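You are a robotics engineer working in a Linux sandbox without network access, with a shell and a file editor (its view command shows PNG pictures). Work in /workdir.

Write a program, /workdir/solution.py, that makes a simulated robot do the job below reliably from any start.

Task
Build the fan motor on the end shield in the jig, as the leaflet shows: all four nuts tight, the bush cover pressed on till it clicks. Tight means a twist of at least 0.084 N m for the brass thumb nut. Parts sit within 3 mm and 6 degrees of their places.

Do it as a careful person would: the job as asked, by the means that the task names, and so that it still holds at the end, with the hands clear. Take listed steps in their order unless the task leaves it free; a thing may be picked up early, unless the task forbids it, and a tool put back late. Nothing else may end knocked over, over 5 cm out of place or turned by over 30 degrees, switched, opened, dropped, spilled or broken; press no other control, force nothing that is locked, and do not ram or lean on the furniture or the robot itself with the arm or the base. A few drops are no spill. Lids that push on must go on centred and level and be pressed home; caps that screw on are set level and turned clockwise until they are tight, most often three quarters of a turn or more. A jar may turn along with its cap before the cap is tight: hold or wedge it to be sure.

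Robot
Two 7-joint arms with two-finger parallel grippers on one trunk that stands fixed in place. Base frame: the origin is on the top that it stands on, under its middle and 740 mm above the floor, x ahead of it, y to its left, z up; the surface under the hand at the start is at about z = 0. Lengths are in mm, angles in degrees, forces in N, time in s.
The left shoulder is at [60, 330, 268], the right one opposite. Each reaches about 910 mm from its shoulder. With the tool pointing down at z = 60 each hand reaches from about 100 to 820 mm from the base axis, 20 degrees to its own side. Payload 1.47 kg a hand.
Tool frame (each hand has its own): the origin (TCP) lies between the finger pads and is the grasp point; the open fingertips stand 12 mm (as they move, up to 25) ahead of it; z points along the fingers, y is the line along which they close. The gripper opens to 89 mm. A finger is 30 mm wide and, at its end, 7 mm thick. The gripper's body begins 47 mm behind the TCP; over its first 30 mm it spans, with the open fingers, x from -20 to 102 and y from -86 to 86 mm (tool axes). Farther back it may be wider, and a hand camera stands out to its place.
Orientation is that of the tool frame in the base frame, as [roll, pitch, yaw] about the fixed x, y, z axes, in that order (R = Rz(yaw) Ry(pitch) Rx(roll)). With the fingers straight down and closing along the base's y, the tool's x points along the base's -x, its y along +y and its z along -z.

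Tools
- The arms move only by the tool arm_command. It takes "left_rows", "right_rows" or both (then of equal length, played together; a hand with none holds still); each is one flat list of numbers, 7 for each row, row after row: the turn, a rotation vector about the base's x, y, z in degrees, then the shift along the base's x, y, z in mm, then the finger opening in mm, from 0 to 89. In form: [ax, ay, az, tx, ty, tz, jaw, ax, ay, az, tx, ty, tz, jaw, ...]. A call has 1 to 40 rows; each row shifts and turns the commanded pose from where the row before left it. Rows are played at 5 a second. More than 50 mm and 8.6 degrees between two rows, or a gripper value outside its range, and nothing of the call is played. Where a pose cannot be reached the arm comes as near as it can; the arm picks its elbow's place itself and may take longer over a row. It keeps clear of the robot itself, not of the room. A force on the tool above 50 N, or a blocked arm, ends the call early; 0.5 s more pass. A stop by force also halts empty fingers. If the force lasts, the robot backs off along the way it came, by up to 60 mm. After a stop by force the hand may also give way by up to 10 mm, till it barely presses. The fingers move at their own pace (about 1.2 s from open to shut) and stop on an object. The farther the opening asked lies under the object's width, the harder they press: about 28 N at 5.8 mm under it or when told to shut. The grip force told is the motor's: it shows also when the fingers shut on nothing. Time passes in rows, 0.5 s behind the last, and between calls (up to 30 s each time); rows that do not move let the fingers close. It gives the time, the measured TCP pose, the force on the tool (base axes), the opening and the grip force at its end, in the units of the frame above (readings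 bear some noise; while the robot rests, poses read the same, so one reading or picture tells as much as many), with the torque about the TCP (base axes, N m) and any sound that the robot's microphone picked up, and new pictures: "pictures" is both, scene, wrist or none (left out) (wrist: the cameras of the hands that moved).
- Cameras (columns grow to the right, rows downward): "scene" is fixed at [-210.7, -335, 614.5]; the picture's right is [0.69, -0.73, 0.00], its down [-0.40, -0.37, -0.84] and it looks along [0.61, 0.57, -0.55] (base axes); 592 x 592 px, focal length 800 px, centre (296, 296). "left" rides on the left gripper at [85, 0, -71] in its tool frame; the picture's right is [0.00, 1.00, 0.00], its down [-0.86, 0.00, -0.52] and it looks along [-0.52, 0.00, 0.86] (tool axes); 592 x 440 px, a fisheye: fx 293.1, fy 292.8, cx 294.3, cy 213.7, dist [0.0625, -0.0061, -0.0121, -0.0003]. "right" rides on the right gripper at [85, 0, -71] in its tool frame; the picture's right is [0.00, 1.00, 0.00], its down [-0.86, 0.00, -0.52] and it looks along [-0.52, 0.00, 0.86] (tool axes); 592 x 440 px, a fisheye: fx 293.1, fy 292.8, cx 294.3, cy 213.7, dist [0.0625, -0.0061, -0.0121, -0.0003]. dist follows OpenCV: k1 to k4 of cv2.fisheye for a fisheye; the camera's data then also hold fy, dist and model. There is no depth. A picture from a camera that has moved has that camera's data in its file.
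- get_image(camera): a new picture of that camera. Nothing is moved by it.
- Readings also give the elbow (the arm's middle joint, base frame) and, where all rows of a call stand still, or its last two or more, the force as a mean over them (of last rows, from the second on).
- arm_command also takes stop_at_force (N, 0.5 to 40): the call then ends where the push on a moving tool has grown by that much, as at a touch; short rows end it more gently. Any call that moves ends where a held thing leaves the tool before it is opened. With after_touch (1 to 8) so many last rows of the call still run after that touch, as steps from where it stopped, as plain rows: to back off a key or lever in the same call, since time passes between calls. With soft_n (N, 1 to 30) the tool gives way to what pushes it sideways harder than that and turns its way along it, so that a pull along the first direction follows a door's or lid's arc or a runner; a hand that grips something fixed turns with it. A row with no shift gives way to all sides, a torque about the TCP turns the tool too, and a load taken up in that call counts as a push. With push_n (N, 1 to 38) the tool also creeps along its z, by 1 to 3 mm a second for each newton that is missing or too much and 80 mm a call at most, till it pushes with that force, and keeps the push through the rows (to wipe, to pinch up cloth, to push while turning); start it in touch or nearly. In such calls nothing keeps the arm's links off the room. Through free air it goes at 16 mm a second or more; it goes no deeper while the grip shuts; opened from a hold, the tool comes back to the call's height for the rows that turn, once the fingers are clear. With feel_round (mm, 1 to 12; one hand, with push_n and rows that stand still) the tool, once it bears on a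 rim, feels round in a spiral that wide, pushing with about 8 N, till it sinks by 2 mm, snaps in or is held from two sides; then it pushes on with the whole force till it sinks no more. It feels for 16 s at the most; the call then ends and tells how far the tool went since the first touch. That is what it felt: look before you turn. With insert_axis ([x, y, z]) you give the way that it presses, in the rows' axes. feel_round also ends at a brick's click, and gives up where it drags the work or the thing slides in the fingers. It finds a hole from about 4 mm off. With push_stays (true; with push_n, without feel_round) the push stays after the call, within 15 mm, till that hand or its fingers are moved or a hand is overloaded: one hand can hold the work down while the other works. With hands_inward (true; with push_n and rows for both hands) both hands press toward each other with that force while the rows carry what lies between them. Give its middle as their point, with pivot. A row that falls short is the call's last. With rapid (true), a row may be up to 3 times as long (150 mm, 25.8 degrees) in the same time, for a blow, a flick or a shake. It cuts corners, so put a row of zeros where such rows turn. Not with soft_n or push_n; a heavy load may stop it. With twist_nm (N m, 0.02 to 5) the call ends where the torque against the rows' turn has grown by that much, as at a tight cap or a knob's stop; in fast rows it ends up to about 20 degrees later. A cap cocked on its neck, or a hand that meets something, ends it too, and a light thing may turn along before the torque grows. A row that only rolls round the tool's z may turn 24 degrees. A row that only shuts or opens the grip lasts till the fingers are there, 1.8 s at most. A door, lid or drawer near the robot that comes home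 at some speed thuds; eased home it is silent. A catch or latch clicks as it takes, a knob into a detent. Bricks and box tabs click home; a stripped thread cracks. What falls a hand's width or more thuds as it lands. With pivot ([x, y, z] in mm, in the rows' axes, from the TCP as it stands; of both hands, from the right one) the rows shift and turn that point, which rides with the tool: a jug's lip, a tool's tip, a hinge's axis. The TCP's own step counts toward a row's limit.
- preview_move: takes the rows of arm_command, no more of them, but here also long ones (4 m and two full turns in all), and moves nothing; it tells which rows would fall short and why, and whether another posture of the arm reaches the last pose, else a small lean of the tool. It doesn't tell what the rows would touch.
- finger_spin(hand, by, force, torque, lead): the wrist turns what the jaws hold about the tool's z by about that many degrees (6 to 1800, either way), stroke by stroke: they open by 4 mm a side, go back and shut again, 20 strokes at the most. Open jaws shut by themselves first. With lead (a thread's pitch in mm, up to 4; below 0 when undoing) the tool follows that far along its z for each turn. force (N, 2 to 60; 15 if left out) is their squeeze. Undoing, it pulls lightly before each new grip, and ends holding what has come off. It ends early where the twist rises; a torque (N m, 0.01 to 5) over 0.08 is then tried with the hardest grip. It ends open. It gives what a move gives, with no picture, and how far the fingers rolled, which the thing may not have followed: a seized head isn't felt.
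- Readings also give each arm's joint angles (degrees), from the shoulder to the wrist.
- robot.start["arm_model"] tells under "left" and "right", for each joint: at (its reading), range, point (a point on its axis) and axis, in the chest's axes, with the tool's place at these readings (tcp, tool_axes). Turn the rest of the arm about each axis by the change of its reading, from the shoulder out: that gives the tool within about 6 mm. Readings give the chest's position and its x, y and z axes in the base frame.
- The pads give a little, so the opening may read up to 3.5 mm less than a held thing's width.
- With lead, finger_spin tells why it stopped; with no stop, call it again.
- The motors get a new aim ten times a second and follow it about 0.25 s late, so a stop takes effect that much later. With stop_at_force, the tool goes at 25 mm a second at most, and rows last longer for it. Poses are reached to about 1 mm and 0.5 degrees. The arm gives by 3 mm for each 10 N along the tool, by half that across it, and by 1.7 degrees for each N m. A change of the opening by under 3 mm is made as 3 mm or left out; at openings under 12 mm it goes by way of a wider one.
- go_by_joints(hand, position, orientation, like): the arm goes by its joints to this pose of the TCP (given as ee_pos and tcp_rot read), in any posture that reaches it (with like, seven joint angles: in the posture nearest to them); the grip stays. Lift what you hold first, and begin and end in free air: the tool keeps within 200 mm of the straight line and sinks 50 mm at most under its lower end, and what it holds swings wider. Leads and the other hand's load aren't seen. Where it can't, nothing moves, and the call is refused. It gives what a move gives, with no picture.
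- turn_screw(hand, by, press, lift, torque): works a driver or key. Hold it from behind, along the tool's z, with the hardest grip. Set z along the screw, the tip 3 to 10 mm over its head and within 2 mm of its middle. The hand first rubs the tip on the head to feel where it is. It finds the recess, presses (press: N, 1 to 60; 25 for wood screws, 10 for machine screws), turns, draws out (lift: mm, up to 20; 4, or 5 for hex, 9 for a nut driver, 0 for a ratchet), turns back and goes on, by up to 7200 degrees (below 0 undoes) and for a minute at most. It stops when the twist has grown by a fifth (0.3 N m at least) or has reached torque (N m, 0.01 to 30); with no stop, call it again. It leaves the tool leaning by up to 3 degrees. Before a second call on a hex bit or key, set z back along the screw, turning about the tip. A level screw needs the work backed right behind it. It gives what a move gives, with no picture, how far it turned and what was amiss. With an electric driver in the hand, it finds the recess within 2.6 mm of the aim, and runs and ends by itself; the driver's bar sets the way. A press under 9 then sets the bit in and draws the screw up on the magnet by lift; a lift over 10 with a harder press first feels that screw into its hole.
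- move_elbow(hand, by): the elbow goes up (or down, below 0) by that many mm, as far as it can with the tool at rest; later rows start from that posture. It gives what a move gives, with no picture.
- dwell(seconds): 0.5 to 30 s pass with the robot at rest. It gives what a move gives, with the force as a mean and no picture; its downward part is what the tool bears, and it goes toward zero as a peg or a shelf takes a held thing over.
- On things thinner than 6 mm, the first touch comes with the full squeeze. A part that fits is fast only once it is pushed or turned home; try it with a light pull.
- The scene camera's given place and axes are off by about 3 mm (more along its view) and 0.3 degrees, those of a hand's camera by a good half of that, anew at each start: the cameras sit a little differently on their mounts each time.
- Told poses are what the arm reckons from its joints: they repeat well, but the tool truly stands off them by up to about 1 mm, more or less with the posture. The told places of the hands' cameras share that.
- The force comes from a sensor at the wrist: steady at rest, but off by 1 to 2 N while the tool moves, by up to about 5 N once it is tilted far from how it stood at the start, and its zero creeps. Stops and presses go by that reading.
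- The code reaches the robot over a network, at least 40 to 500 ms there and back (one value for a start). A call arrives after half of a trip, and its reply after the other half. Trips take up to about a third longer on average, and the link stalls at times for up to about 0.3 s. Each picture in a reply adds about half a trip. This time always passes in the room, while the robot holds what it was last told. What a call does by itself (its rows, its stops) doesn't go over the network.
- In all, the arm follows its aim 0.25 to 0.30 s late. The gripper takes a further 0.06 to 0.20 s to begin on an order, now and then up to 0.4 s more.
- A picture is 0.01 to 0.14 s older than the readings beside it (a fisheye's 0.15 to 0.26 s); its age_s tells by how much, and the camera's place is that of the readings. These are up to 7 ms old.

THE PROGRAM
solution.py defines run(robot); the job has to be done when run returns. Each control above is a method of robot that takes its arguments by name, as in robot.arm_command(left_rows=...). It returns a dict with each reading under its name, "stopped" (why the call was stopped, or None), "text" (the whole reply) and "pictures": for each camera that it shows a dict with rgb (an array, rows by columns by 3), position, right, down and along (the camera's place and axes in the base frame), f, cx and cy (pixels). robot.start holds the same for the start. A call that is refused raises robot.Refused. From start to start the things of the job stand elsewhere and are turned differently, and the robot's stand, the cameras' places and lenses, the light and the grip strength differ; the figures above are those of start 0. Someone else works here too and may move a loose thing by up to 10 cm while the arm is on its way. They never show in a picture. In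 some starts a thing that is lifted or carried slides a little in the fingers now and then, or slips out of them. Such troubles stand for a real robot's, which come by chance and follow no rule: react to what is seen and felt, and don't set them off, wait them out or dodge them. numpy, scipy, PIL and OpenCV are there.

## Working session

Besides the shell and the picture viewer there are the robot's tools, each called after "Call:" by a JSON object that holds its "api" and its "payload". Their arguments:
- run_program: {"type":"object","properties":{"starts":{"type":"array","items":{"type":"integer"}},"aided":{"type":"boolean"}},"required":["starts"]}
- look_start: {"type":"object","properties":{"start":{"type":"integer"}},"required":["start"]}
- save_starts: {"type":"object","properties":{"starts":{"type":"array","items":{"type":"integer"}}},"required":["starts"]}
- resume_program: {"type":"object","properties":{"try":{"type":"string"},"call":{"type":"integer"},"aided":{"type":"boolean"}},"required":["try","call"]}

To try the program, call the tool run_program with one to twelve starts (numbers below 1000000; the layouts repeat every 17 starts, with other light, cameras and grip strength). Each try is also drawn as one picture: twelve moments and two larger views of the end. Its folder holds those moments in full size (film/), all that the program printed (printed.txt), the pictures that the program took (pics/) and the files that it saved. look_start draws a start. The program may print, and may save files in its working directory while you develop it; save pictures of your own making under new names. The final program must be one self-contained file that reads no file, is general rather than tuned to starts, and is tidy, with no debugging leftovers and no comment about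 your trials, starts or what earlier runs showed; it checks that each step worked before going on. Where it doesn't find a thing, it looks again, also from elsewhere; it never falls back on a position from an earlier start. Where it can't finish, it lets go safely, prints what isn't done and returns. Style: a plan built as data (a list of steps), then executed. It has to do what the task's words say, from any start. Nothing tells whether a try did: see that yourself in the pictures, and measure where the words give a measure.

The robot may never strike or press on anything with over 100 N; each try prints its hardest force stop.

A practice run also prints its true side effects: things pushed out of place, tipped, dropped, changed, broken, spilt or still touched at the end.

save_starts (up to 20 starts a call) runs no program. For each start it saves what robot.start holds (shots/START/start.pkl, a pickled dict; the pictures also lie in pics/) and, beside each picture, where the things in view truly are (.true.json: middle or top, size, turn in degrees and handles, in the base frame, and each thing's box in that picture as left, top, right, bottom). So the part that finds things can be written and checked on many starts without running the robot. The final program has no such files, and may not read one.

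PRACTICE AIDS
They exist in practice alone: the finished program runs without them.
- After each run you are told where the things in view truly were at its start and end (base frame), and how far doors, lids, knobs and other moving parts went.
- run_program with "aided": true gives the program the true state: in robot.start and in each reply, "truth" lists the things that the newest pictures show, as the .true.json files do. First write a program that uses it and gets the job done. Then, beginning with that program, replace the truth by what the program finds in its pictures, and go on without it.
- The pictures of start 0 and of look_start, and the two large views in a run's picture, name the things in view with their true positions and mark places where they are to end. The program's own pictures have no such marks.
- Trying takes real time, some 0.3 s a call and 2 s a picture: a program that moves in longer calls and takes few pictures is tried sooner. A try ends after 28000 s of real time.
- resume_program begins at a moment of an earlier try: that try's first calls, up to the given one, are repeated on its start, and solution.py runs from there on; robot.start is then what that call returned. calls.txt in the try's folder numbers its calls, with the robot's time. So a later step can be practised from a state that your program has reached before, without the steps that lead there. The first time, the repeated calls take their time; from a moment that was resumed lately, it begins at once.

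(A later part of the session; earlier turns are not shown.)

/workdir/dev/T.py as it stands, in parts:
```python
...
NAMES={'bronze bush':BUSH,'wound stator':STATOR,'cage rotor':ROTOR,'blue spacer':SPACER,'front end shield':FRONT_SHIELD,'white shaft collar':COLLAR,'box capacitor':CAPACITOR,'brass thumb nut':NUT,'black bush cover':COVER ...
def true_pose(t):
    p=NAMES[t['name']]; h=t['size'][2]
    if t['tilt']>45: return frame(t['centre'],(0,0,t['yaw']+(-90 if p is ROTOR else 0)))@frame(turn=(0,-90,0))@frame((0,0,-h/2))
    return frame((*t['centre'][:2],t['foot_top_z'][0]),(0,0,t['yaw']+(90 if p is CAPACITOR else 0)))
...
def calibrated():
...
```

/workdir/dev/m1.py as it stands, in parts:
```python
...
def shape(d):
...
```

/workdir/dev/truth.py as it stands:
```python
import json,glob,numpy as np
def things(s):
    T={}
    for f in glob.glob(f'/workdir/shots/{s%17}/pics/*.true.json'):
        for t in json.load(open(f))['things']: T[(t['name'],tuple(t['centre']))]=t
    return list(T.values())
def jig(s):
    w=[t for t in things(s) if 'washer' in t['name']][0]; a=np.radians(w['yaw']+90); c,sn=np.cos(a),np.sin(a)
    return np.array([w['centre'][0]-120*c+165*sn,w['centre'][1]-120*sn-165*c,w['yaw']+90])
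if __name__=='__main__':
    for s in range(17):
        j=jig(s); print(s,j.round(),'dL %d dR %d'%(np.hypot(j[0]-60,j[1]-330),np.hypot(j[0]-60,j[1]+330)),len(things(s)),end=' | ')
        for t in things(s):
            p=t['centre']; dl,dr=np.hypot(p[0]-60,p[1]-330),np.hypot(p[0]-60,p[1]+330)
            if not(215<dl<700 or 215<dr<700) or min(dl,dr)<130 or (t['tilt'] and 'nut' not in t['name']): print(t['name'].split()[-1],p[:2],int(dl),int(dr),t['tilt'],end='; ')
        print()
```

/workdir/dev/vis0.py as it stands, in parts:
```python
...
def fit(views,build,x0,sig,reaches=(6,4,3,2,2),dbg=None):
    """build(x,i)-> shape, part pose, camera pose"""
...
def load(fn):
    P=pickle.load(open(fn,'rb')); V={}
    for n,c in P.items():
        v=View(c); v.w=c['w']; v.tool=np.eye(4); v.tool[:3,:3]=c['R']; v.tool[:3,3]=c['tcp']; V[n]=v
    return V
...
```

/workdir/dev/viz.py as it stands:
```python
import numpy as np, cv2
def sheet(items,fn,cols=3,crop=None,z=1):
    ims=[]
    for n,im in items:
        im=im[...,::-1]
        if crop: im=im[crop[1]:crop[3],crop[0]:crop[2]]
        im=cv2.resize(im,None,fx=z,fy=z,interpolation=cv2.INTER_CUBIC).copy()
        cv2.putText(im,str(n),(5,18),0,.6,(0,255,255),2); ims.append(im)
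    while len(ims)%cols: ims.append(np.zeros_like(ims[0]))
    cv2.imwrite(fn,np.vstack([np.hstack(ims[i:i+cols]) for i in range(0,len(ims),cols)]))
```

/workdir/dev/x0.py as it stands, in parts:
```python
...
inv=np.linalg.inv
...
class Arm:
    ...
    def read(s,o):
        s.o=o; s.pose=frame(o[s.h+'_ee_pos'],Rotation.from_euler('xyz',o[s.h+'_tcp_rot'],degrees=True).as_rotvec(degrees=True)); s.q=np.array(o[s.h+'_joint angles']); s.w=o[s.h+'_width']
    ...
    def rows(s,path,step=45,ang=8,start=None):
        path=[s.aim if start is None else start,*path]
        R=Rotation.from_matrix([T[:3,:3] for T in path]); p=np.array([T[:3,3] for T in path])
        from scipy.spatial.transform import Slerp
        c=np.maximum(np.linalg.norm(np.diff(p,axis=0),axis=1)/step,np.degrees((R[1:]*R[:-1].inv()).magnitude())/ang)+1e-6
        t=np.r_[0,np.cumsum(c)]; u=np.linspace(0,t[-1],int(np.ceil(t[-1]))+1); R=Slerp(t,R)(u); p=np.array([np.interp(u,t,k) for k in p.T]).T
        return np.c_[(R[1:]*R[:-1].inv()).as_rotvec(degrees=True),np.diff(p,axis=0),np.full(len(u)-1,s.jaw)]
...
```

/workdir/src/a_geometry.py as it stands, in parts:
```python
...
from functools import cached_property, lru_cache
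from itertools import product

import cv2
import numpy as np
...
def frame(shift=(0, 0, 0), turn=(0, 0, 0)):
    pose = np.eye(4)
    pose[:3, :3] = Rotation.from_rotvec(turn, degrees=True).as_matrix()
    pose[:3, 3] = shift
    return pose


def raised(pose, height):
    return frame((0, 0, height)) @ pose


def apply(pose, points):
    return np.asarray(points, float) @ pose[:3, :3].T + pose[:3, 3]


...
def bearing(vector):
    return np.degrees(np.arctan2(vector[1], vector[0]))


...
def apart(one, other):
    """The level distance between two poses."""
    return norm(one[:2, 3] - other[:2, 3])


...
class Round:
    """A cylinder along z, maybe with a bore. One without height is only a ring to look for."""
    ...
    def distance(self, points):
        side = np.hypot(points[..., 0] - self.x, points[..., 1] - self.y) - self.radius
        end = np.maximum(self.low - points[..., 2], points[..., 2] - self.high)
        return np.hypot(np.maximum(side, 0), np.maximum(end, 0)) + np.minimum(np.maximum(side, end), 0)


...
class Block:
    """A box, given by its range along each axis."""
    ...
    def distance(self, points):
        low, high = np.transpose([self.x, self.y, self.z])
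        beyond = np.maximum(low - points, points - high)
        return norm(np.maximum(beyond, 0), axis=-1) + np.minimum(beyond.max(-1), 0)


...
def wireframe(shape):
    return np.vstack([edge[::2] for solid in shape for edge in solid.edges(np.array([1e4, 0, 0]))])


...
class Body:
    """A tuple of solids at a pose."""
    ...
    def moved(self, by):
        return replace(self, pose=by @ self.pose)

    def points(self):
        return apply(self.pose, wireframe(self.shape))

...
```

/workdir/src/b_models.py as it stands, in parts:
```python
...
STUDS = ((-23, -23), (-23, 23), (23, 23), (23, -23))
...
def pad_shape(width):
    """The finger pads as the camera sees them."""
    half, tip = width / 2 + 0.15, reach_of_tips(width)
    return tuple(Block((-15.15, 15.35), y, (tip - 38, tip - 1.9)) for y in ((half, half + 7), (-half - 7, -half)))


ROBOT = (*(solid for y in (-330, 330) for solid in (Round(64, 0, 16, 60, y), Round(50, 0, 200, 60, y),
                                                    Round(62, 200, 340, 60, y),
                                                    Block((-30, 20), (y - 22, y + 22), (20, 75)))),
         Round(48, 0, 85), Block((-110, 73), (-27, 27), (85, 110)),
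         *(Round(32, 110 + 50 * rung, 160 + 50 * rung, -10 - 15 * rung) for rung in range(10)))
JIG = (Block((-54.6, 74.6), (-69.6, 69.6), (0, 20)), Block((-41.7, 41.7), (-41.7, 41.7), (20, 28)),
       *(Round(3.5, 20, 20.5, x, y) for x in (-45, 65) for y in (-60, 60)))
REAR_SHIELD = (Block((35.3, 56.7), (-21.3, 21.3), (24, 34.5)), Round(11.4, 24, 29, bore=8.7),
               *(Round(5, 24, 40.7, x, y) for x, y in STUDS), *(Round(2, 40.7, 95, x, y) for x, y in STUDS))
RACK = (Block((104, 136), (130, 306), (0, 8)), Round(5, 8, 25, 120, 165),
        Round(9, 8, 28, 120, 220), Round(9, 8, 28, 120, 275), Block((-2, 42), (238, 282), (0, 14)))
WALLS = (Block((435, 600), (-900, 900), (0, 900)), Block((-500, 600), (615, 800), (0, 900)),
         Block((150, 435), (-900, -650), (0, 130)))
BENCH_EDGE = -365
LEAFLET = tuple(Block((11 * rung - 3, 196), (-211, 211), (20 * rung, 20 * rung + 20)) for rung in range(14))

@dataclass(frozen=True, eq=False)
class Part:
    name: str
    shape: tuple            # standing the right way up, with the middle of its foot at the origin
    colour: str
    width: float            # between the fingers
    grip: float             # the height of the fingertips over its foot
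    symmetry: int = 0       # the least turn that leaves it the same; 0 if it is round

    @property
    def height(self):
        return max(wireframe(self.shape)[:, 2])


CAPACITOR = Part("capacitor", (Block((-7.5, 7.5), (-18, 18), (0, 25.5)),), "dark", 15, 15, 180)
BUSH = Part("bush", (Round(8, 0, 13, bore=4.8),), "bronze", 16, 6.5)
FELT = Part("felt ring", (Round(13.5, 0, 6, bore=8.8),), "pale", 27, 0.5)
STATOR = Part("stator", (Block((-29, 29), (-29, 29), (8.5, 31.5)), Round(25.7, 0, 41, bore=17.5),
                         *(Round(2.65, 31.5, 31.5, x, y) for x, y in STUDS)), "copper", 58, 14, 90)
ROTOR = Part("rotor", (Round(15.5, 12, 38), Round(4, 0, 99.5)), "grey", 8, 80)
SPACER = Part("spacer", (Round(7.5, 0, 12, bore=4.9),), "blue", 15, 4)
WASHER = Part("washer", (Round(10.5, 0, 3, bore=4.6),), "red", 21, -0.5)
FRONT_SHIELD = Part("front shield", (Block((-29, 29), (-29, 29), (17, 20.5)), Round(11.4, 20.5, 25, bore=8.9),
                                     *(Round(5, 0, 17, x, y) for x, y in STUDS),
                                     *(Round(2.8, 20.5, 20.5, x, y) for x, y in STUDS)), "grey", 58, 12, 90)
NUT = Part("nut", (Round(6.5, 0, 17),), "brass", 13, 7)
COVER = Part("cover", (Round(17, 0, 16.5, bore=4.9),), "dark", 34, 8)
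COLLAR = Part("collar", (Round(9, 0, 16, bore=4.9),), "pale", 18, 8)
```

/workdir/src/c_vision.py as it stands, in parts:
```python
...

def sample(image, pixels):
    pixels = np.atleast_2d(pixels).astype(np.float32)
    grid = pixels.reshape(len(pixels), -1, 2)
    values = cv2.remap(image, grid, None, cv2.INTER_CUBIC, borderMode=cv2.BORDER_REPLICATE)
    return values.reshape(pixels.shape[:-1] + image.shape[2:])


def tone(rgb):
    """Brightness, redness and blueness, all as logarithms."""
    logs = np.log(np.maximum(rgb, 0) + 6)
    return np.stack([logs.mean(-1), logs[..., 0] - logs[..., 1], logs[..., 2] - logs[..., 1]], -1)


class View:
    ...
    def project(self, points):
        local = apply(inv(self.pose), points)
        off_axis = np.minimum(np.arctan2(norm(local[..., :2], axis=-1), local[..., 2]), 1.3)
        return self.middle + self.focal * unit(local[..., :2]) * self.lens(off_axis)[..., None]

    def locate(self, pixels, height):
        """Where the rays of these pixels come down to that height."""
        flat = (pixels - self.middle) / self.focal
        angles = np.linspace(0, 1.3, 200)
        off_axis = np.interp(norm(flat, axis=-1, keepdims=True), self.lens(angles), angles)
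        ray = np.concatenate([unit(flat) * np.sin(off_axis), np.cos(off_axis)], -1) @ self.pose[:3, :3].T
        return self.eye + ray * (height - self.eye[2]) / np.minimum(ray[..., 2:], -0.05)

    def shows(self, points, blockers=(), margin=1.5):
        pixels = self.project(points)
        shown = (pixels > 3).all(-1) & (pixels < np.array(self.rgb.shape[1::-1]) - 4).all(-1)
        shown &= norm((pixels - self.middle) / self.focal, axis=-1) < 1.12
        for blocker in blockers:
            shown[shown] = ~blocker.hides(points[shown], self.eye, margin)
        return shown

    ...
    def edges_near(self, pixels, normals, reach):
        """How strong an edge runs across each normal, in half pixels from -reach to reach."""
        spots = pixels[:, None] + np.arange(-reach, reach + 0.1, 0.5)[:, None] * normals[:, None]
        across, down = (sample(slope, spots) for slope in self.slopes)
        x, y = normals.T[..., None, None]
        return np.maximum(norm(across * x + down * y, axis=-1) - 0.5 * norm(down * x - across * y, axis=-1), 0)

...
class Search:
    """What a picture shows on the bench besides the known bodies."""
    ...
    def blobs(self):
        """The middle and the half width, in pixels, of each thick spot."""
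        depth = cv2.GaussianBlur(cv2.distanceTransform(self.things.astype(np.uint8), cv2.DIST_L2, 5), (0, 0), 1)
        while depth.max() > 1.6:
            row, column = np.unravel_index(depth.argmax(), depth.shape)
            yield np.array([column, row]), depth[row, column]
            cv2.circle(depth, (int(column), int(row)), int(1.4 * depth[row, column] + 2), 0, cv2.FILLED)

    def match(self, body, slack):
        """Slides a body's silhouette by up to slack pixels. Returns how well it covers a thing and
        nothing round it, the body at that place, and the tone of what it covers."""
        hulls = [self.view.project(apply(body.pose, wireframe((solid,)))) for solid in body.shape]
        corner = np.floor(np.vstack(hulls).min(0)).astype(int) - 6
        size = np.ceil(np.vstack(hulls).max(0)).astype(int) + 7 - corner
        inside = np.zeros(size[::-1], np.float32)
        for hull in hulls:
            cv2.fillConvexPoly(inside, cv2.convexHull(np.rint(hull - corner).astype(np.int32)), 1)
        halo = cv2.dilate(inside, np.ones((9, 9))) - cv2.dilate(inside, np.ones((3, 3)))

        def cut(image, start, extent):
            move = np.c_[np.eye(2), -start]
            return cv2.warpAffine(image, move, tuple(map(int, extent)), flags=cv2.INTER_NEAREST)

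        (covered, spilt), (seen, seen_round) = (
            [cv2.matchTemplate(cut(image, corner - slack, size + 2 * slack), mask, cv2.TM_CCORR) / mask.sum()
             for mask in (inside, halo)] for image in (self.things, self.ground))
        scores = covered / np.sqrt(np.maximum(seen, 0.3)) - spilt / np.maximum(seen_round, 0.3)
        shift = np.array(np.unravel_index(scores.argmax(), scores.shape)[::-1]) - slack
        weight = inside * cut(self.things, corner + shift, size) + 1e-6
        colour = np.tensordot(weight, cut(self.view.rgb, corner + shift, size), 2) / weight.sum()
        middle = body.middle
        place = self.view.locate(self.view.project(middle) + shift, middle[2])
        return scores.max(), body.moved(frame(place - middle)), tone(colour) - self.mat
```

```bash
cd /workdir && python - <<'E'
p='/workdir/src/b_models.py'; s=open(p).read()
i=s.index('CAPACITOR = Part')
s=s[:i]+'''CAPACITOR = Part("capacitor", (Block((-7.5, 7.5), (-17.8, 17.8), (0, 26.5)),), "dark", 15, 15, 180)
BUSH = Part("bush", (Round(7.7, 0, 12.8, bore=4.8),), "bronze", 16, 6.5)
FELT = Part("felt ring", (Round(13.4, 0, 5.9, bore=8.8),), "pale", 27, -0.5)
STATOR = Part("stator", (Block((-29, 29), (-29, 29), (8.2, 32.2)), Round(24.5, 0, 40.7, bore=19.6),
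                         *(Round(2.65, 32.2, 32.2, x, y) for x, y in STUDS)), "copper", 58, 14, 90)
ROTOR = Part("rotor", (Round(15.2, 13.7, 37.6), Round(3.8, 0, 98.5)), "grey", 8, 80)
SPACER = Part("spacer", (Round(7.3, 0, 11.9, bore=4.6),), "blue", 15, 6)
WASHER = Part("washer", (Round(10.5, 0, 3, bore=4.7),), "red", 21, -1)
FRONT_SHIELD = Part("front shield", (Block((-29, 29), (-29, 29), (17, 20.3)), Round(11.2, 20.3, 25, bore=9.2),
                                     *(Round(5, 0, 17, x, y) for x, y in STUDS),
                                     *(Round(2.4, 20.3, 20.3, x, y) for x, y in STUDS)), "grey", 58, 13, 90)
NUT = Part("nut", (Round(6.3, 0, 17),), "brass", 13, 7)
COVER = Part("cover", (Round(17, 0, 16.4, bore=5.1),), "dark", 34, 8)
COLLAR = Part("collar", (Round(9, 0, 15.9, bore=4.5),), "pale", 18, 8)
'''
open(p,'w').write(s)
E
cat > dev/t6.py <<'E'
exec(open('/workdir/dev/T.py').read())
C=pickle.load(open('/workdir/dev/cal.pkl','rb')); rows=[]
for s,P,V in calibrated():
    if s<23: continue
    for h in ('left','right'):
        E=[]
        for n,v in V.items():
            if n[0]!='c' or P[n]['hand']!=h: continue
            for t in v.truth:
                p=NAMES[t['name']]; b=Body(p.shape,true_pose(t))
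                if p in(ROTOR,CAPACITOR) or v.shows(b.points(),[v.hand,Body(JIG,P['J'])]).mean()<.97 or norm(b.middle-v.eye)>250: continue
                f,q=v.fit(b,(1.5,1.5,0,0,0,1.5),[v.hand]); d=f.middle-b.middle; r=b.middle-v.eye
                if q>.5: E.append((v,d,r))
        if len(E)<12: continue
        # d = arm error + tool-frame shift + dz * r/|rz|
        A=np.vstack([np.c_[np.eye(2),v.tool[:2,:2],r[:2]/-r[2]] for v,d,r in E]); b=np.concatenate([d[:2] for v,d,r in E])
        x=np.linalg.solve(A.T@A+.1*np.eye(5),A.T@b)
        cs=[v for n,v in V.items() if n[0]=='c' and P[n]['hand']==h and v.of['name']=='jig']
        fs=[v.fit(Body(JIG+REAR_SHIELD,P['J']),(2,2,2,0,0,1),[v.hand])[0] for v in cs]
        A2=np.vstack([np.c_[np.eye(2),v.tool[:2,:2]] for v in cs]); x2=np.linalg.lstsq(A2,np.concatenate([f.pose[:2,3] for f in fs]),rcond=None)[0] if len(cs)>1 else np.zeros(4)
        print(s,h[0],len(E),'jigz %.2f'%C[s,h][1],'camz %.2f'%(C[s,h][0][2,3]+70.5),'arm',x[:2],'tool',x[2:4],'dz %.2f'%x[4],'=> z %.2f'%(C[s,h][1]+x[4]),'res',np.std(A@x-b).round(2),'spin',x2[2:]); rows.append([C[s,h][1],C[s,h][1]+x[4],*x[2:4]])
r=np.array(rows); print(r.mean(0),r.std(0),np.corrcoef(r.T)[0])
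E
python dev/t6.py
```

```text
23 l 24 jigz -0.80 camz -2.10 arm [0.24 0.03] tool [-0.34 -0.09] dz 0.72 => z -0.08 res 0.45 spin [-0.53 -0.1 ]
23 r 15 jigz -0.19 camz -0.70 arm [-0.66  0.33] tool [-0.06 -0.72] dz 0.73 => z 0.54 res 0.48 spin [-0.26 -0.43]
24 l 35 jigz 0.23 camz 0.53 arm [ 0.04 -0.07] tool [-0.64 -0.25] dz 0.22 => z 0.45 res 0.35 spin [-0.69 -0.05]
25 l 33 jigz -1.56 camz -1.34 arm [-0.26  0.73] tool [-0.5   0.09] dz 0.07 => z -1.48 res 0.57 spin [-0.69  0.04]
26 l 40 jigz -1.22 camz 0.59 arm [-0.31  0.32] tool [-0.51 -0.05] dz 0.15 => z -1.07 res 0.46 spin [-0.74  0.03]
26 r 20 jigz -0.06 camz -1.57 arm [-0.23  0.15] tool [0.22 0.02] dz 0.74 => z 0.69 res 0.4 spin [-0.16 -0.08]
27 l 42 jigz -1.05 camz 0.23 arm [ 0.04 -0.16] tool [-0.45 -0.05] dz 0.48 => z -0.57 res 0.47 spin [-0.68 -0.16]
27 r 18 jigz -1.27 camz -2.06 arm [-0.36 -0.4 ] tool [-0.38  0.64] dz 0.51 => z -0.76 res 0.35 spin [-0.56  0.28]
28 l 46 jigz -1.22 camz -1.41 arm [ 0.47 -0.42] tool [-0.53 -0.01] dz 0.84 => z -0.38 res 0.49 spin [-0.92  0.05]
28 r 12 jigz -0.69 camz 0.84 arm [-0.3 -0.2] tool [-0.41 -0.07] dz 0.64 => z -0.05 res 0.49 spin [-0.41 -0.18]
29 l 32 jigz 0.17 camz 0.64 arm [ 0.12 -0.44] tool [-0.38 -0.03] dz 0.34 => z 0.51 res 0.37 spin [-0.54 -0.13]
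29 r 12 jigz 0.07 camz -0.71 arm [-0.13 -0.34] tool [-0.35 -0.3 ] dz -0.53 => z -0.46 res 0.47 spin [-0.31 -0.39]
30 l 40 jigz -0.25 camz -0.76 arm [-0.22  0.05] tool [-0.19 -0.09] dz 0.70 => z 0.45 res 0.36 spin [-0.18 -0.2 ]
30 r 22 jigz -0.48 camz 0.31 arm [-0.42  0.11] tool [-0.6  -0.22] dz 0.76 => z 0.28 res 0.51 spin [-0.86  0.02]
31 l 32 jigz -0.92 camz 1.20 arm [ 0.54 -0.19] tool [-0.56 -0.05] dz 0.47 => z -0.45 res 0.46 spin [-0.41 -0.19]
32 l 23 jigz -1.36 camz -0.76 arm [ 0.  -0.1] tool [-0.4  -0.01] dz 0.73 => z -0.63 res 0.31 spin [-0.53  0.01]
33 l 29 jigz -1.50 camz -0.08 arm [-0.03  0.56] tool [-0.71  0.35] dz 0.87 => z -0.63 res 0.63 spin [-0.56  0.14]
38 l 46 jigz 0.15 camz -1.52 arm [0.07 0.23] tool [-0.33 -0.04] dz 0.25 => z 0.39 res 0.46 spin [-0.34 -0.11]
38 r 20 jigz 0.26 camz -1.19 arm [-0.1 -0.1] tool [-0.2  -0.29] dz 0.30 => z 0.57 res 0.34 spin [-0.34 -0.43]
[-0.61 -0.14 -0.38 -0.06] [0.63 0.62 0.21 0.26] [ 1.    0.85  0.47 -0.57]
```

```bash
cd /workdir && rm dev/cal.pkl && python - <<'E'
p='/workdir/src/b_models.py'; s=open(p).read()
s=s.replace("(-15.15, 15.35)","(-14.7, 15.8)").replace("Block((-54.6, 74.6), (-69.6, 69.6), (0, 20)), Block((-41.7, 41.7), (-41.7, 41.7), (20, 28))","Block((-54.4, 74.4), (-69.4, 69.4), (0, 20)), Block((-41.6, 41.6), (-41.6, 41.6), (20, 28))")
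i=s.index('@dataclass(frozen=True, eq=False)\nclass Part')
s=s[:i]+'''@dataclass(frozen=True, eq=False)
class Part:
    name: str
    shape: tuple            # standing the right way up, with the middle of its foot at the origin
    tone: tuple             # against that of the bench mat
    grip: float             # the height of the fingertips over its foot
    symmetry: int = 0       # the least turn about z that leaves it the same; 0 if it is round
    reversible: bool = False

    @property
    def height(self):
        return max(wireframe(self.shape)[:, 2])

    def resting(self):
        """The ways in which it may stand or lie on the bench."""
        poses = [frame(turn=(0, 0, yaw)) for yaw in range(0, self.symmetry or 1, 15)]
        if self.height > 10:
            lying = raised(frame(turn=(0, 90, 0)), max(wireframe(self.shape)[:, 0]))
            poses += [frame(turn=(0, 0, yaw)) @ lying for yaw in range(0, 360, 10 if self.height > 50 else 20)]
        return [Thing(self.shape, pose, self) for pose in poses]


@dataclass(eq=False)
class Thing(Body):
    part: Part

    @property
    def upright(self):
        return self.pose[2, 2] > 0.7


CAPACITOR = Part("capacitor", (Block((-7.5, 7.5), (-17.8, 17.8), (0, 26.5)),), (-0.55, 0.18, 0.09), 15, 180)
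BUSH = Part("bush", (Round(7.7, 0, 12.8, bore=4.8),), (-0.3, 0.42, -0.26), 6.5, reversible=True)
FELT = Part("felt ring", (Round(13.4, 0, 5.9, bore=8.8),), (0.4, 0.27, -0.05), -0.5, reversible=True)
STATOR = Part("stator", (Block((-29, 29), (-29, 29), (8.2, 32.2)), Round(24.5, 0, 40.7, bore=19.6),
                         *(Round(2.65, 32.2, 32.2, x, y) for x, y in STUDS)), (-0.45, 0.43, -0.04), 14, 90)
ROTOR = Part("rotor", (Round(15.2, 13.7, 37.6), Round(3.8, 0, 98.5)), (0, 0.17, 0.13), 80)
SPACER = Part("spacer", (Round(7.3, 0, 11.9, bore=4.6),), (-0.3, -0.08, 0.38), 6, reversible=True)
WASHER = Part("washer", (Round(10.5, 0, 3, bore=4.7),), (-0.1, 0.6, -0.05), -1, reversible=True)
FRONT_SHIELD = Part("front shield", (Block((-29, 29), (-29, 29), (17, 20.3)), Round(11.2, 20.3, 25, bore=9.2),
                                     *(Round(5, 0, 17, x, y) for x, y in STUDS),
                                     *(Round(2.4, 20.3, 20.3, x, y) for x, y in STUDS)), (0.38, 0.19, 0.13), 13, 90)
NUT = Part("nut", (Round(6.3, 0, 17),), (-0.1, 0.3, -0.42), 7)
COVER = Part("cover", (Round(17, 0, 16.4, bore=5.1),), (-0.5, 0.18, 0.12), 8)
COLLAR = Part("collar", (Round(9, 0, 15.9, bore=4.5),), (0.48, 0.2, 0.09), 8, reversible=True)
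'''
open(p,'w').write(s)
p='/workdir/src/c_vision.py'; s=open(p).read()
i=s.index('    def match(self, body, slack):')
s=s[:i]+'''    def match(self, body, slack):
        """Slides a body's picture by up to slack pixels. Returns how well its top covers a thing with
        nothing round it, the body at that place, and the tone that it covers. Sides are left out, as
        they mirror the mat."""
        solids = [apply(body.pose, wireframe((solid,))) for solid in body.shape]
        pixels = self.view.project(np.vstack(solids))
        corner = np.floor(pixels.min(0)).astype(int) - 6
        size = np.ceil(pixels.max(0)).astype(int) + 7 - corner
        top, whole = np.zeros((2, *size[::-1]), np.float32)
        for points in solids:
            pixels = np.rint(self.view.project(points) - corner).astype(np.int32)
            high = points[:, 2] >= points[:, 2].max() - min(0.55 * np.ptp(points[:, 2]), 9)
            cv2.fillConvexPoly(top, cv2.convexHull(pixels[high]), 1)
            cv2.fillConvexPoly(whole, cv2.convexHull(pixels), 1)
        halo = cv2.dilate(whole, np.ones((9, 9))) - cv2.dilate(whole, np.ones((3, 3)))

        def cut(image, start, extent):
            return cv2.warpAffine(image, np.c_[np.eye(2), -start], tuple(map(int, extent)), flags=cv2.INTER_NEAREST)

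        (covered, spilt), (seen, seen_round) = (
            [cv2.matchTemplate(cut(image, corner - slack, size + 2 * slack), mask, cv2.TM_CCORR) / mask.sum()
             for mask in (top, halo)] for image in (self.things, self.ground))
        scores = covered / np.sqrt(np.maximum(seen, 0.3)) - spilt / np.maximum(seen_round, 0.3)
        shift = np.array(np.unravel_index(scores.argmax(), scores.shape)[::-1]) - slack
        weight = top * cut(self.things, corner + shift, size) + 1e-6
        colour = np.tensordot(weight, cut(self.view.rgb, corner + shift, size), 2) / weight.sum()
        middle = body.middle
        place = self.view.locate(self.view.project(middle) + shift, middle[2])
        return scores.max(), body.moved(frame(place - middle)), tone(colour) - self.mat

    def likeness(self, thing, slack):
        score, thing, colour = self.match(thing, slack)
        return score * tone_likeness(colour, thing.part), thing

    def sees(self, thing):
        """The share of a thing that this picture shows."""
        return sample(self.ground, self.view.project(thing.points())).mean()

    def guesses(self, parts):
        """For each blob and each part that it may be, where that part would be."""
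        view = self.view
        for pixel, half_width in self.blobs():
            patch = cv2.getRectSubPix(view.rgb, (int(1.5 * half_width) + 1,) * 2, pixel.astype(float))
            colour = tone(patch.mean((0, 1))) - self.mat
            size = half_width * norm(view.locate(pixel, 15) - view.eye) / view.focal[0]
            for part in parts:
                expected = np.sort(np.ptp(wireframe(part.shape[:1]), axis=0)[:2])[0] / 2
                if not 0.45 < size / expected < 2.2 or tone_likeness(colour, part) < 0.1:
                    continue
                for upright in (True, False):
                    tries = [self.likeness(self.placed(thing, pixel), 2 + int(half_width / 2))
                             for thing in part.resting() if thing.upright == upright]
                    score, thing = max(tries, key=itemgetter(0), default=(0, None))
                    if score > 0.25:
                        yield view.fit(thing, (2.5, 2.5, 0, 0, 0, 5), [view.hand])

    def placed(self, body, pixel):
        """The body with the top of its first solid at that pixel."""
        points = apply(body.pose, wireframe(body.shape[:1]))
        top = np.append(points[:, :2].mean(0), points[:, 2].max())
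        return body.moved(frame(self.view.locate(pixel, top[2]) - top))


def tone_likeness(colour, part):
    return 1 / (1 + norm((colour - part.tone) / (1.1, 0.2, 0.22)) ** 4)


def identify(searches, wanted):
    """The things that agree best with all these pictures, for as many wanted parts as are seen."""
    ranked = []
    for search in searches:
        for thing, share in search.guesses(dict.fromkeys(wanted)):
            witnesses = [other for other in searches if other is search or other.sees(thing) > 0.85]
            score = np.average([other.likeness(thing, 3)[0] for other in witnesses],
                               weights=[norm(other.view.eye - thing.middle) ** -2 for other in witnesses])
            usual = thing.part is ROTOR or thing.upright != (thing.part is NUT)
            nearness = 1 - norm(search.view.eye - thing.middle) / 3000
            ranked.append((score * (0.5 + share) * nearness * (1 if usual else 0.8), thing))
    wanted, found = list(wanted), []
    for score, thing in sorted(ranked, key=itemgetter(0), reverse=True):
        clear = all(other.distance(thing.points()).min() > -2 and apart(other.pose, thing.pose) > 9 for other in found)
        if score > 0.3 and thing.part in wanted and clear:
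            thing.score = score
            wanted.remove(thing.part)
            found.append(thing)
    identify.ranked = ranked
    return found


def find_jig(views):
    """The jig's pose: the motor's axis, with x toward the capacitor's pocket."""
    fits = [(0, None)]
    for view in views:
        search = Search(view, [Body(ROBOT, np.eye(4))])
        for pixel, half_width in search.blobs():
            if not 40 < half_width * norm(view.locate(pixel, 20) - view.eye) / view.focal[0] < 90:
                continue
            jigs = [Body(JIG[:1], frame(turn=(0, 0, yaw))) for yaw in range(0, 90, 6)]
            score, jig, _ = max((search.match(search.placed(jig, pixel), 15) for jig in jigs), key=itemgetter(0))
            for yaw in range(0, 360, 90) if score > 0.5 else ():
                pose = jig.pose @ frame((10, 0, 0), (0, 0, yaw)) @ frame((-10, 0, 0))
                body, share = view.fit(Body(JIG + REAR_SHIELD, pose), (5, 5, 0, 0, 0, 3), [view.hand])
                fits.append((share * search.sees(body), body.pose))
    share, pose = max(fits, key=itemgetter(0))
    find_jig.fits = sorted(round(f[0], 2) for f in fits)[::-1]
    return pose if share > 0.4 else None


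def find_leaflet(views, jig):
    """The pose of the middle of the leaflet's lower edge, where its pale sheet meets the mat."""
    poses = np.array([jig @ frame((x, y, 0), (0, 0, yaw))
                      for x, y, yaw in product(range(120, 290, 4), range(-200, 201, 8), range(-14, 15, 2))])
    sheet = [(0.55 * z, y, z) for z in (3, 8) for y in range(-203, 204, 29)]
    mat = [(-4, y, 0) for y in range(-203, 204, 29)]
    sheet += [(0.55 * z, y, z) for z in (5, 15, 25) for y in (-205, 205)]
    mat += [(x, y, 0) for x in (0, 5, 10) for y in (-218, 218)]
    points = np.einsum("nij,mj->nmi", poses[:, :3], np.c_[sheet + mat, np.ones(len(sheet + mat))])
    votes, weights = np.zeros((2, *points.shape[:2]))
    for view in views:
        search = Search(view, [Body(ROBOT, np.eye(4)), Body(JIG + RACK + WALLS, jig)])
        bright, red, _ = np.moveaxis(tone(view.rgb) - search.mat, -1, 0)
        pale = np.clip(np.minimum(bright / 0.4, red / 0.15), 0, 1) * 2 - 1
        pixels = view.project(points)
        votes += sample((pale * search.ground).astype(np.float32), pixels)
        weights += sample(search.ground, pixels)
    scores = (votes / (weights + 0.3) * np.repeat([1, -1], [len(sheet), len(mat)])).mean(1)
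    find_leaflet.score = scores.max()
    return poses[scores.argmax()] if scores.max() > 0.4 else None
'''
open(p,'w').write(s)
p='/workdir/src/a_geometry.py'; s=open(p).read()
s=s.replace("from itertools import product\n","from itertools import product\nfrom operator import itemgetter\n")
open(p,'w').write(s)
E
cat > dev/t7.py <<'E'
exec(open('/workdir/dev/T.py').read())
cv2.setNumThreads(1)
W=[CAPACITOR,BUSH,BUSH,STATOR,ROTOR,SPACER,FRONT_SHIELD,NUT,NUT,NUT,NUT,COVER,COLLAR]
for s,P,V in calibrated():
    if s%2!=int(sys.argv[1]): continue
    t0=time.time(); vs=[v for n,v in V.items() if n[0] in 'lr' and n!='r-25']
    J=find_jig(vs); 
    if J is None: print(s,'NO JIG',find_jig.fits); continue
    L=find_leaflet(vs,J); D=inv(P['J'])@J; E=inv(J)@L if L is not None else np.eye(4)
    K=[Body(ROBOT,np.eye(4)),Body(JIG+REAR_SHIELD+RACK+WALLS+(Block((-900,BENCH_EDGE),(-1200,1200),(-5,1)),),J),Body(LEAFLET,L)]+[Body(p.shape,J@frame((120,y,20))) for p,y in ((WASHER,165),(FELT,220),(FELT,275))]
    t1=time.time(); F=identify([Search(v,K) for v in vs],W); T=[Thing(NAMES[t['name']].shape,true_pose(t),NAMES[t['name']]) for t in TR.things(s)]
    out=[];bad=[]
    for t in T:
        if t.part in (FELT,WASHER): continue
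        m=[f for f in F if f.part is t.part and norm(f.middle-t.middle)<8 and f.upright==t.upright]
        if not m: bad.append((t.part.name,t.middle.round()))
        else: out.append((round(m[0].score,2),t.part.name,round(norm(m[0].middle-t.middle),1)))
    wrong=sorted([(round(q,2),f.part.name,int(f.upright),min(T,key=lambda t:norm(f.middle-t.middle)).part.name) for q,f in identify.ranked if not any(f.part is t.part and norm(f.middle-t.middle)<8 and f.upright==t.upright for t in T)])[::-1]
    print(s,'jig',D[:2,3].round(1),round(bearing(D[:,0]),1),[float(x) for x in find_jig.fits[:1]],'leaf',E[:2,3].round(),round(bearing(E[:,0])),round(find_leaflet.score,2),'t',round(t1-t0),round(time.time()-t1),'BAD',bad,'low',[(float(a),b) for a,b,c in sorted(out)[:2]],'err',max(o[2] for o in out),'wrong',[(float(w[0]),*w[1:]) for w in wrong[:2]],flush=True)
E
export OMP_NUM_THREADS=1 OPENBLAS_NUM_THREADS=1
python -c "
exec(open('/workdir/dev/T.py').read())
next(calibrated())"
(python dev/t7.py 0 > dev/o1.txt 2>&1 &  python dev/t7.py 1 > dev/o2.txt 2>&1; wait); cat dev/o1.txt dev/o2.txt | sort -n
```

```text
             ~~~~~~^^^^^^^^^^^^^^^^^^^^^^^^^^^^^^^^^^^^^^^^^^^^^^^^^^^
             ~~~~~~^^^^^^^^^^^^^^^^^^^^^^^^^^^^^^^^^^^^^^^^^^^^^^^^^^^
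    L=find_leaflet(vs,J); D=inv(P['J'])@J; E=inv(J)@L if L is not None else np.eye(4)
    L=find_leaflet(vs,J); D=inv(P['J'])@J; E=inv(J)@L if L is not None else np.eye(4)
    values = cv2.remap(image, grid, None, cv2.INTER_CUBIC, borderMode=cv2.BORDER_REPLICATE)
    values = cv2.remap(image, grid, None, cv2.INTER_CUBIC, borderMode=cv2.BORDER_REPLICATE)
    votes += sample((pale * search.ground).astype(np.float32), pixels)
    votes += sample((pale * search.ground).astype(np.float32), pixels)
  File "/workdir/dev/t7.py", line 9, in <module>
  File "/workdir/dev/t7.py", line 9, in <module>
  File "/workdir/src/c_vision.py", line 275, in find_leaflet
  File "/workdir/src/c_vision.py", line 275, in find_leaflet
  File "/workdir/src/c_vision.py", line 9, in sample
  File "/workdir/src/c_vision.py", line 9, in sample
Traceback (most recent call last):
Traceback (most recent call last):
cv2.error: OpenCV(4.12.0) /io/opencv/modules/imgproc/src/imgwarp.cpp:1713: error: (-215:Assertion failed) dst.cols < SHRT_MAX && dst.rows < SHRT_MAX && src.cols < SHRT_MAX && src.rows < SHRT_MAX in function 'remap'
cv2.error: OpenCV(4.12.0) /io/opencv/modules/imgproc/src/imgwarp.cpp:1713: error: (-215:Assertion failed) dst.cols < SHRT_MAX && dst.rows < SHRT_MAX && src.cols < SHRT_MAX && src.rows < SHRT_MAX in function 'remap'
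```

```bash
cd /workdir && python - <<'E'
p='/workdir/src/c_vision.py'; s=open(p).read()
i=s.index('def find_leaflet')
s=s[:i]+'''def find_leaflet(views, jig):
    """The pose of the middle of the leaflet's lower edge, where its pale sheet meets the mat."""
    sheet = [(0.55 * z, y, z) for z in (3, 8) for y in range(-203, 204, 29)]
    sheet += [(0.55 * z, y, z) for z in (5, 15, 25) for y in (-205, 205)]
    mat = [(-4, y, 0) for y in range(-203, 204, 29)] + [(x, y, 0) for x in (0, 5, 10) for y in (-218, 218)]
    maps = []
    for view in views:
        search = Search(view, [Body(ROBOT, np.eye(4)), Body(JIG + RACK + WALLS, jig)])
        bright, red, _ = np.moveaxis(tone(view.rgb) - search.mat, -1, 0)
        pale = np.clip(np.minimum(bright / 0.4, red / 0.15), 0, 1) * 2 - 1
        maps.append(np.dstack([pale * search.ground, search.ground]).astype(np.float32))
    pose, score = jig, 0
    for grid in ((range(120, 290, 5), range(-200, 201, 40), range(-14, 15, 2)),
                 (range(-6, 7, 2), range(-80, 81, 4), range(-2, 3))):
        poses = [pose @ frame((x, y, 0), (0, 0, yaw)) for x, y, yaw in product(*grid)]
        points = np.array([apply(option, sheet + mat) for option in poses])
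        votes = sum(sample(image, view.project(points)) for view, image in zip(views, maps))
        scores = (votes[..., 0] / (votes[..., 1] + 0.3) * np.repeat([1, -1], [len(sheet), len(mat)])).mean(1)
        pose, score = poses[scores.argmax()], scores.max()
    find_leaflet.score = score
    return pose if score > 0.4 else None
'''
open(p,'w').write(s)
E
export OMP_NUM_THREADS=1 OPENBLAS_NUM_THREADS=1
(python dev/t7.py 0 > dev/o1.txt 2>&1 &  python dev/t7.py 1 > dev/o2.txt 2>&1; wait); cat dev/o1.txt dev/o2.txt | sort -n
```

```text
17 jig [0.1 0.4] -0.2 [0.75] leaf [170. 120.] 12 4.22 t 6 19 BAD [] low [(0.65, 'bush'), (0.77, 'rotor')] err 2.0 wrong [(0.71, 'spacer', 0, 'spacer'), (0.71, 'spacer', 0, 'spacer')]
18 jig [-0.7  0.2] 0.3 [0.83] leaf [142. 136.] 5 18.54 t 7 16 BAD [('spacer', array([431., 240.,   6.])), ('nut', array([408.,  91.,   7.]))] low [(0.83, 'rotor'), (0.98, 'stator')] err 1.7 wrong [(0.8, 'bush', 0, 'bush'), (0.74, 'bush', 0, 'bush')]
19 jig [0.4 0.2] 0.0 [0.81] leaf [155. 200.] -12 1.32 t 6 21 BAD [('bush', array([491., 391.,   6.])), ('stator', array([436.,  69.,  20.])), ('spacer', array([517., 350.,   6.])), ('nut', array([ 279., -152.,    7.]))] low [(0.79, 'rotor'), (0.84, 'nut')] err 1.5 wrong [(0.78, 'nut', 1, 'nut'), (0.77, 'rotor', 1, 'cover')]
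20 jig [1.1 0.3] -0.3 [0.74] leaf [154.   0.] 6 8.21 t 5 19 BAD [('bush', array([418., 159.,   6.])), ('spacer', array([416., 230.,   6.])), ('nut', array([393., 318.,   7.]))] low [(0.87, 'rotor'), (0.98, 'stator')] err 2.6 wrong [(0.74, 'nut', 1, 'nut'), (0.7, 'collar', 0, 'collar')]
21 jig [ 0.4 -0. ] -0.0 [0.75] leaf [165.  40.] 8 8.39 t 5 21 BAD [] low [(0.62, 'rotor'), (0.88, 'capacitor')] err 2.1 wrong [(0.82, 'bush', 0, 'bush'), (0.77, 'bush', 0, 'bush')]
22 jig [0.1 1.1] -0.1 [0.76] leaf [135.   0.] 10 7.68 t 5 17 BAD [('rotor', array([480., 141.,  49.])), ('cover', array([379.,  20.,   8.]))] low [(0.88, 'capacitor'), (0.96, 'nut')] err 4.3 wrong [(0.79, 'bush', 0, 'bush'), (0.78, 'bush', 0, 'bush')]
23 jig [-0.6  2.2] 0.2 [0.79] leaf [112. 242.] 12 4.88 t 5 15 BAD [('nut', array([ 165., -322.,    7.]))] low [(0.4, 'stator'), (0.76, 'capacitor')] err 7.7 wrong [(0.8, 'bush', 0, 'bush'), (0.79, 'nut', 1, 'nut')]
24 jig [0.9 0.5] -0.1 [0.78] leaf [129.  81.] 14 22.57 t 7 21 BAD [('nut', array([537., -90.,   7.]))] low [(0.65, 'bush'), (0.89, 'stator')] err 1.7 wrong [(0.76, 'bush', 0, 'bush'), (0.75, 'bush', 0, 'bush')]
25 jig [-0.5 -0. ] -0.1 [0.73] leaf [123. -88.] 5 6.03 t 5 11 BAD [('rotor', array([416.,  98.,  49.])), ('collar', array([ 306., -152.,    8.])), ('nut', array([418.,   4.,   7.])), ('nut', array([316., -64.,   7.]))] low [(0.93, 'capacitor'), (0.98, 'front shield')] err 1.6 wrong [(0.82, 'bush', 0, 'bush'), (0.79, 'spacer', 0, 'spacer')]
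26 jig [0.4 1. ] -0.2 [0.77] leaf [135.   0.] 2 12.1 t 5 14 BAD [('rotor', array([404., 268.,  15.])), ('capacitor', array([439.,  61.,  13.])), ('nut', array([457., -45.,   7.]))] low [(0.97, 'nut'), (1.0, 'stator')] err 2.9 wrong [(0.78, 'spacer', 0, 'spacer'), (0.73, 'bush', 0, 'bush')]
27 jig [ 0.8 -0.8] -0.3 [0.8] leaf [226.  -8.] 3 0.8 t 5 17 BAD [('nut', array([ 67., 105.,   7.]))] low [(0.78, 'rotor'), (0.91, 'spacer')] err 1.8 wrong [(0.85, 'bush', 0, 'bush'), (0.82, 'spacer', 0, 'spacer')]
28 jig [0.  0.7] -0.1 [0.71] leaf [137. 136.] 4 5.1 t 5 18 BAD [] low [(0.83, 'nut'), (0.87, 'nut')] err 2.0 wrong [(0.78, 'bush', 0, 'bush'), (0.73, 'nut', 1, 'nut')]
29 jig [0.  0.4] -0.1 [0.77] leaf [125. 119.] 10 158.38 t 5 20 BAD [] low [(0.73, 'rotor'), (0.86, 'spacer')] err 3.3 wrong [(0.77, 'bush', 0, 'bush'), (0.75, 'bush', 0, 'bush')]
30 jig [ 0.5 -0.5] 0.1 [0.81] leaf [143. 220.] -6 6.78 t 6 16 BAD [('stator', array([503., 302.,  20.])), ('nut', array([ 281., -278.,    7.]))] low [(0.83, 'rotor'), (0.86, 'bush')] err 2.2 wrong [(0.82, 'bush', 0, 'bush'), (0.76, 'bush', 0, 'bush')]
31 jig [ 1.1 -1.7] 0.0 [0.71] leaf [207.   8.] 1 0.67 t 5 13 BAD [('nut', array([266., 355.,   7.]))] low [(0.79, 'rotor'), (0.94, 'capacitor')] err 2.1 wrong [(0.79, 'bush', 0, 'bush'), (0.75, 'bush', 0, 'bush')]
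32 jig [ 1.  -0.2] 0.0 [0.7] leaf [222.  56.] 4 0.79 t 5 16 BAD [('stator', array([ 28., 498.,  20.])), ('nut', array([162., 153.,   7.]))] low [(0.65, 'rotor'), (0.93, 'spacer')] err 1.7 wrong [(0.76, 'spacer', 0, 'spacer'), (0.76, 'bush', 0, 'bush')]
33 jig [ 0.7 -0.2] -0.3 [0.78] leaf [125. 160.] -8 38.38 t 7 17 BAD [('stator', array([458., 226.,  20.])), ('nut', array([282.,  54.,   7.]))] low [(0.89, 'spacer'), (0.95, 'nut')] err 2.5 wrong [(0.77, 'bush', 0, 'bush'), (0.76, 'spacer', 0, 'spacer')]
38 jig [-0.5  0.2] -0.1 [0.75] leaf [140.  52.] 10 3.89 t 5 19 BAD [('nut', array([ 168., -112.,    7.]))] low [(0.63, 'rotor'), (0.91, 'nut')] err 1.7 wrong [(0.85, 'bush', 0, 'bush'), (0.81, 'nut', 1, 'nut')]
```

```bash
cd /workdir && python - <<'E'
p='/workdir/src/c_vision.py'; s=open(p).read()
s=s.replace("def sample(image, pixels):","def sample(image, pixels, blend=cv2.INTER_LINEAR):").replace("None, cv2.INTER_CUBIC, borderMode","None, blend, borderMode").replace("sample(slope, spots)","sample(slope, spots, cv2.INTER_CUBIC)")
open(p,'w').write(s)
p='/workdir/dev/t7.py'; s=open(p).read()
s=s.replace("bad.append((t.part.name,t.middle.round()))","bad.append((t.part.name,t.middle.round()[:2].tolist(),[(f.part.name,int(f.upright),round(float(f.score),2)) for f in F if norm((f.middle-t.middle)[:2])<30],[round(float(Search(v,K).sees(t)),1) for v in vs]))")
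s=s.replace("for q,f in identify.ranked if not any(f.part is t.part and norm(f.middle-t.middle)<8 and f.upright==t.upright for t in T)","for q,f in identify.ranked if not any(f.part is t.part and norm(f.middle-t.middle)<12 for t in T)").replace("'jig',D[:2,3].round(1),round(bearing(D[:,0]),1),[float(x) for x in find_jig.fits[:1]],","")
open(p,'w').write(s)
E
export OMP_NUM_THREADS=1 OPENBLAS_NUM_THREADS=1
(python dev/t7.py 0 > dev/o1.txt 2>&1 &  python dev/t7.py 1 > dev/o2.txt 2>&1; wait); cat dev/o1.txt dev/o2.txt | sort -n
```

```text
17 leaf [225.  -8.] -3 0.82 t 5 15 BAD [] low [(0.74, 'rotor'), (0.94, 'spacer')] err 2.0 wrong [(0.7, 'rotor', 1, 'cover'), (0.62, 'rotor', 1, 'cover')]
18 leaf [223.  52.] -2 0.82 t 6 14 BAD [] low [(0.84, 'rotor'), (0.94, 'spacer')] err 2.4 wrong [(0.77, 'cover', 0, 'capacitor'), (0.66, 'rotor', 1, 'cover')]
19 leaf [220. -20.] 0 0.76 t 6 18 BAD [('nut', [279.0, -152.0], [], [1.0, 1.0, 0.0, 1.0, 1.0])] low [(0.77, 'rotor'), (0.84, 'nut')] err 1.7 wrong [(0.77, 'rotor', 1, 'cover'), (0.54, 'cover', 0, 'rotor')]
20 leaf [223.  -4.] -1 0.74 t 5 15 BAD [('nut', [102.0, 183.0], [], [1.0, 1.0, 1.0, 1.0, 1.0])] low [(0.81, 'spacer'), (0.87, 'rotor')] err 4.1 wrong [(0.66, 'cover', 0, 'capacitor'), (0.65, 'cover', 0, 'capacitor')]
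21 leaf [180. -40.] -6 0.66 t 5 15 BAD [] low [(0.63, 'rotor'), (0.89, 'capacitor')] err 2.1 wrong [(0.64, 'cover', 0, 'capacitor'), (0.63, 'cover', 0, 'capacitor')]
22 leaf [217. -32.] 4 0.67 t 5 15 BAD [] low [(0.88, 'rotor'), (0.91, 'capacitor')] err 4.3 wrong [(0.64, 'rotor', 1, 'cover'), (0.59, 'rotor', 1, 'cover')]
23 leaf [205.  92.] 0 0.48 t 5 14 BAD [('nut', [165.0, -322.0], [], [0.0, 0.0, 0.0, 1.0, 1.0])] low [(0.77, 'capacitor'), (0.96, 'rotor')] err 5.2 wrong [(0.72, 'rotor', 1, 'cover'), (0.65, 'collar', 1, 'capacitor')]
24 leaf [216.  60.] -4 0.8 t 6 18 BAD [('nut', [537.0, -90.0], [], [0.0, 1.0, 0.0, 1.0, 1.0])] low [(0.65, 'bush'), (0.91, 'stator')] err 1.7 wrong [(0.55, 'rotor', 1, 'cover'), (0.55, 'rotor', 1, 'cover')]
25 leaf [235.  12.] 0 0.67 t 5 15 BAD [] low [(0.86, 'rotor'), (0.95, 'capacitor')] err 1.6 wrong [(0.67, 'rotor', 1, 'cover'), (0.61, 'cover', 0, 'capacitor')]
26 leaf [202.  -4.] -2 0.8 t 6 20 BAD [('rotor', [404.0, 268.0], [('rotor', 1, 0.61)], [0.3, 0.3, 0.2, 0.0, 0.2]), ('nut', [345.0, -131.0], [], [1.0, 1.0, 0.0, 1.0, 1.0])] low [(1.0, 'stator'), (1.01, 'capacitor')] err 2.9 wrong [(0.68, 'rotor', 1, 'cover'), (0.66, 'cover', 1, 'rotor')]
27 leaf [226.  -8.] 3 0.79 t 5 18 BAD [('nut', [67.0, 105.0], [], [1.0, 0.0, 0.0, 1.0, 1.0])] low [(0.78, 'rotor'), (0.91, 'spacer')] err 1.8 wrong [(0.76, 'cover', 0, 'capacitor'), (0.76, 'cover', 0, 'capacitor')]
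28 leaf [225. -28.] 2 0.66 t 5 12 BAD [] low [(0.83, 'nut'), (0.86, 'nut')] err 2.0 wrong [(0.68, 'cover', 0, 'capacitor'), (0.63, 'cover', 0, 'capacitor')]
29 leaf [235. -88.] 1 0.83 t 5 16 BAD [] low [(0.83, 'rotor'), (0.86, 'spacer')] err 3.3 wrong [(0.7, 'rotor', 1, 'cover'), (0.69, 'rotor', 1, 'cover')]
30 leaf [210. -76.] -2 0.71 t 6 15 BAD [('nut', [281.0, -278.0], [], [0.0, 1.0, 0.0, 0.0, 1.0])] low [(0.84, 'rotor'), (0.86, 'bush')] err 2.2 wrong [(0.58, 'cover', 0, 'capacitor'), (0.56, 'cover', 0, 'capacitor')]
31 leaf [207.   8.] 1 0.66 t 5 15 BAD [('nut', [266.0, 355.0], [], [0.0, 1.0, 1.0, 0.0, 0.0])] low [(0.79, 'rotor'), (0.94, 'capacitor')] err 2.1 wrong [(0.66, 'rotor', 1, 'cover'), (0.62, 'rotor', 1, 'cover')]
32 leaf [222.  56.] 4 0.78 t 5 20 BAD [('stator', [28.0, 498.0], [('stator', 0, 0.35)], [0.0, 0.4, 0.5, 0.0, 0.0]), ('nut', [162.0, 153.0], [], [1.0, 0.8, 0.5, 1.0, 1.0])] low [(0.65, 'rotor'), (0.93, 'spacer')] err 1.7 wrong [(0.59, 'cover', 0, 'capacitor'), (0.58, 'rotor', 1, 'cover')]
33 leaf [219.  20.] -2 0.75 t 7 16 BAD [('nut', [282.0, 54.0], [], [1.0, 1.0, 0.0, 1.0, 1.0])] low [(0.89, 'spacer'), (0.95, 'nut')] err 3.2 wrong [(0.59, 'cover', 0, 'capacitor'), (0.56, 'cover', 1, 'rotor')]
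38 leaf [180. -44.] -6 0.68 t 5 16 BAD [('nut', [168.0, -112.0], [], [1.0, 1.0, 0.0, 1.0, 0.0])] low [(0.64, 'rotor'), (0.91, 'nut')] err 1.7 wrong [(0.67, 'cover', 0, 'capacitor'), (0.64, 'cover', 0, 'capacitor')]
```

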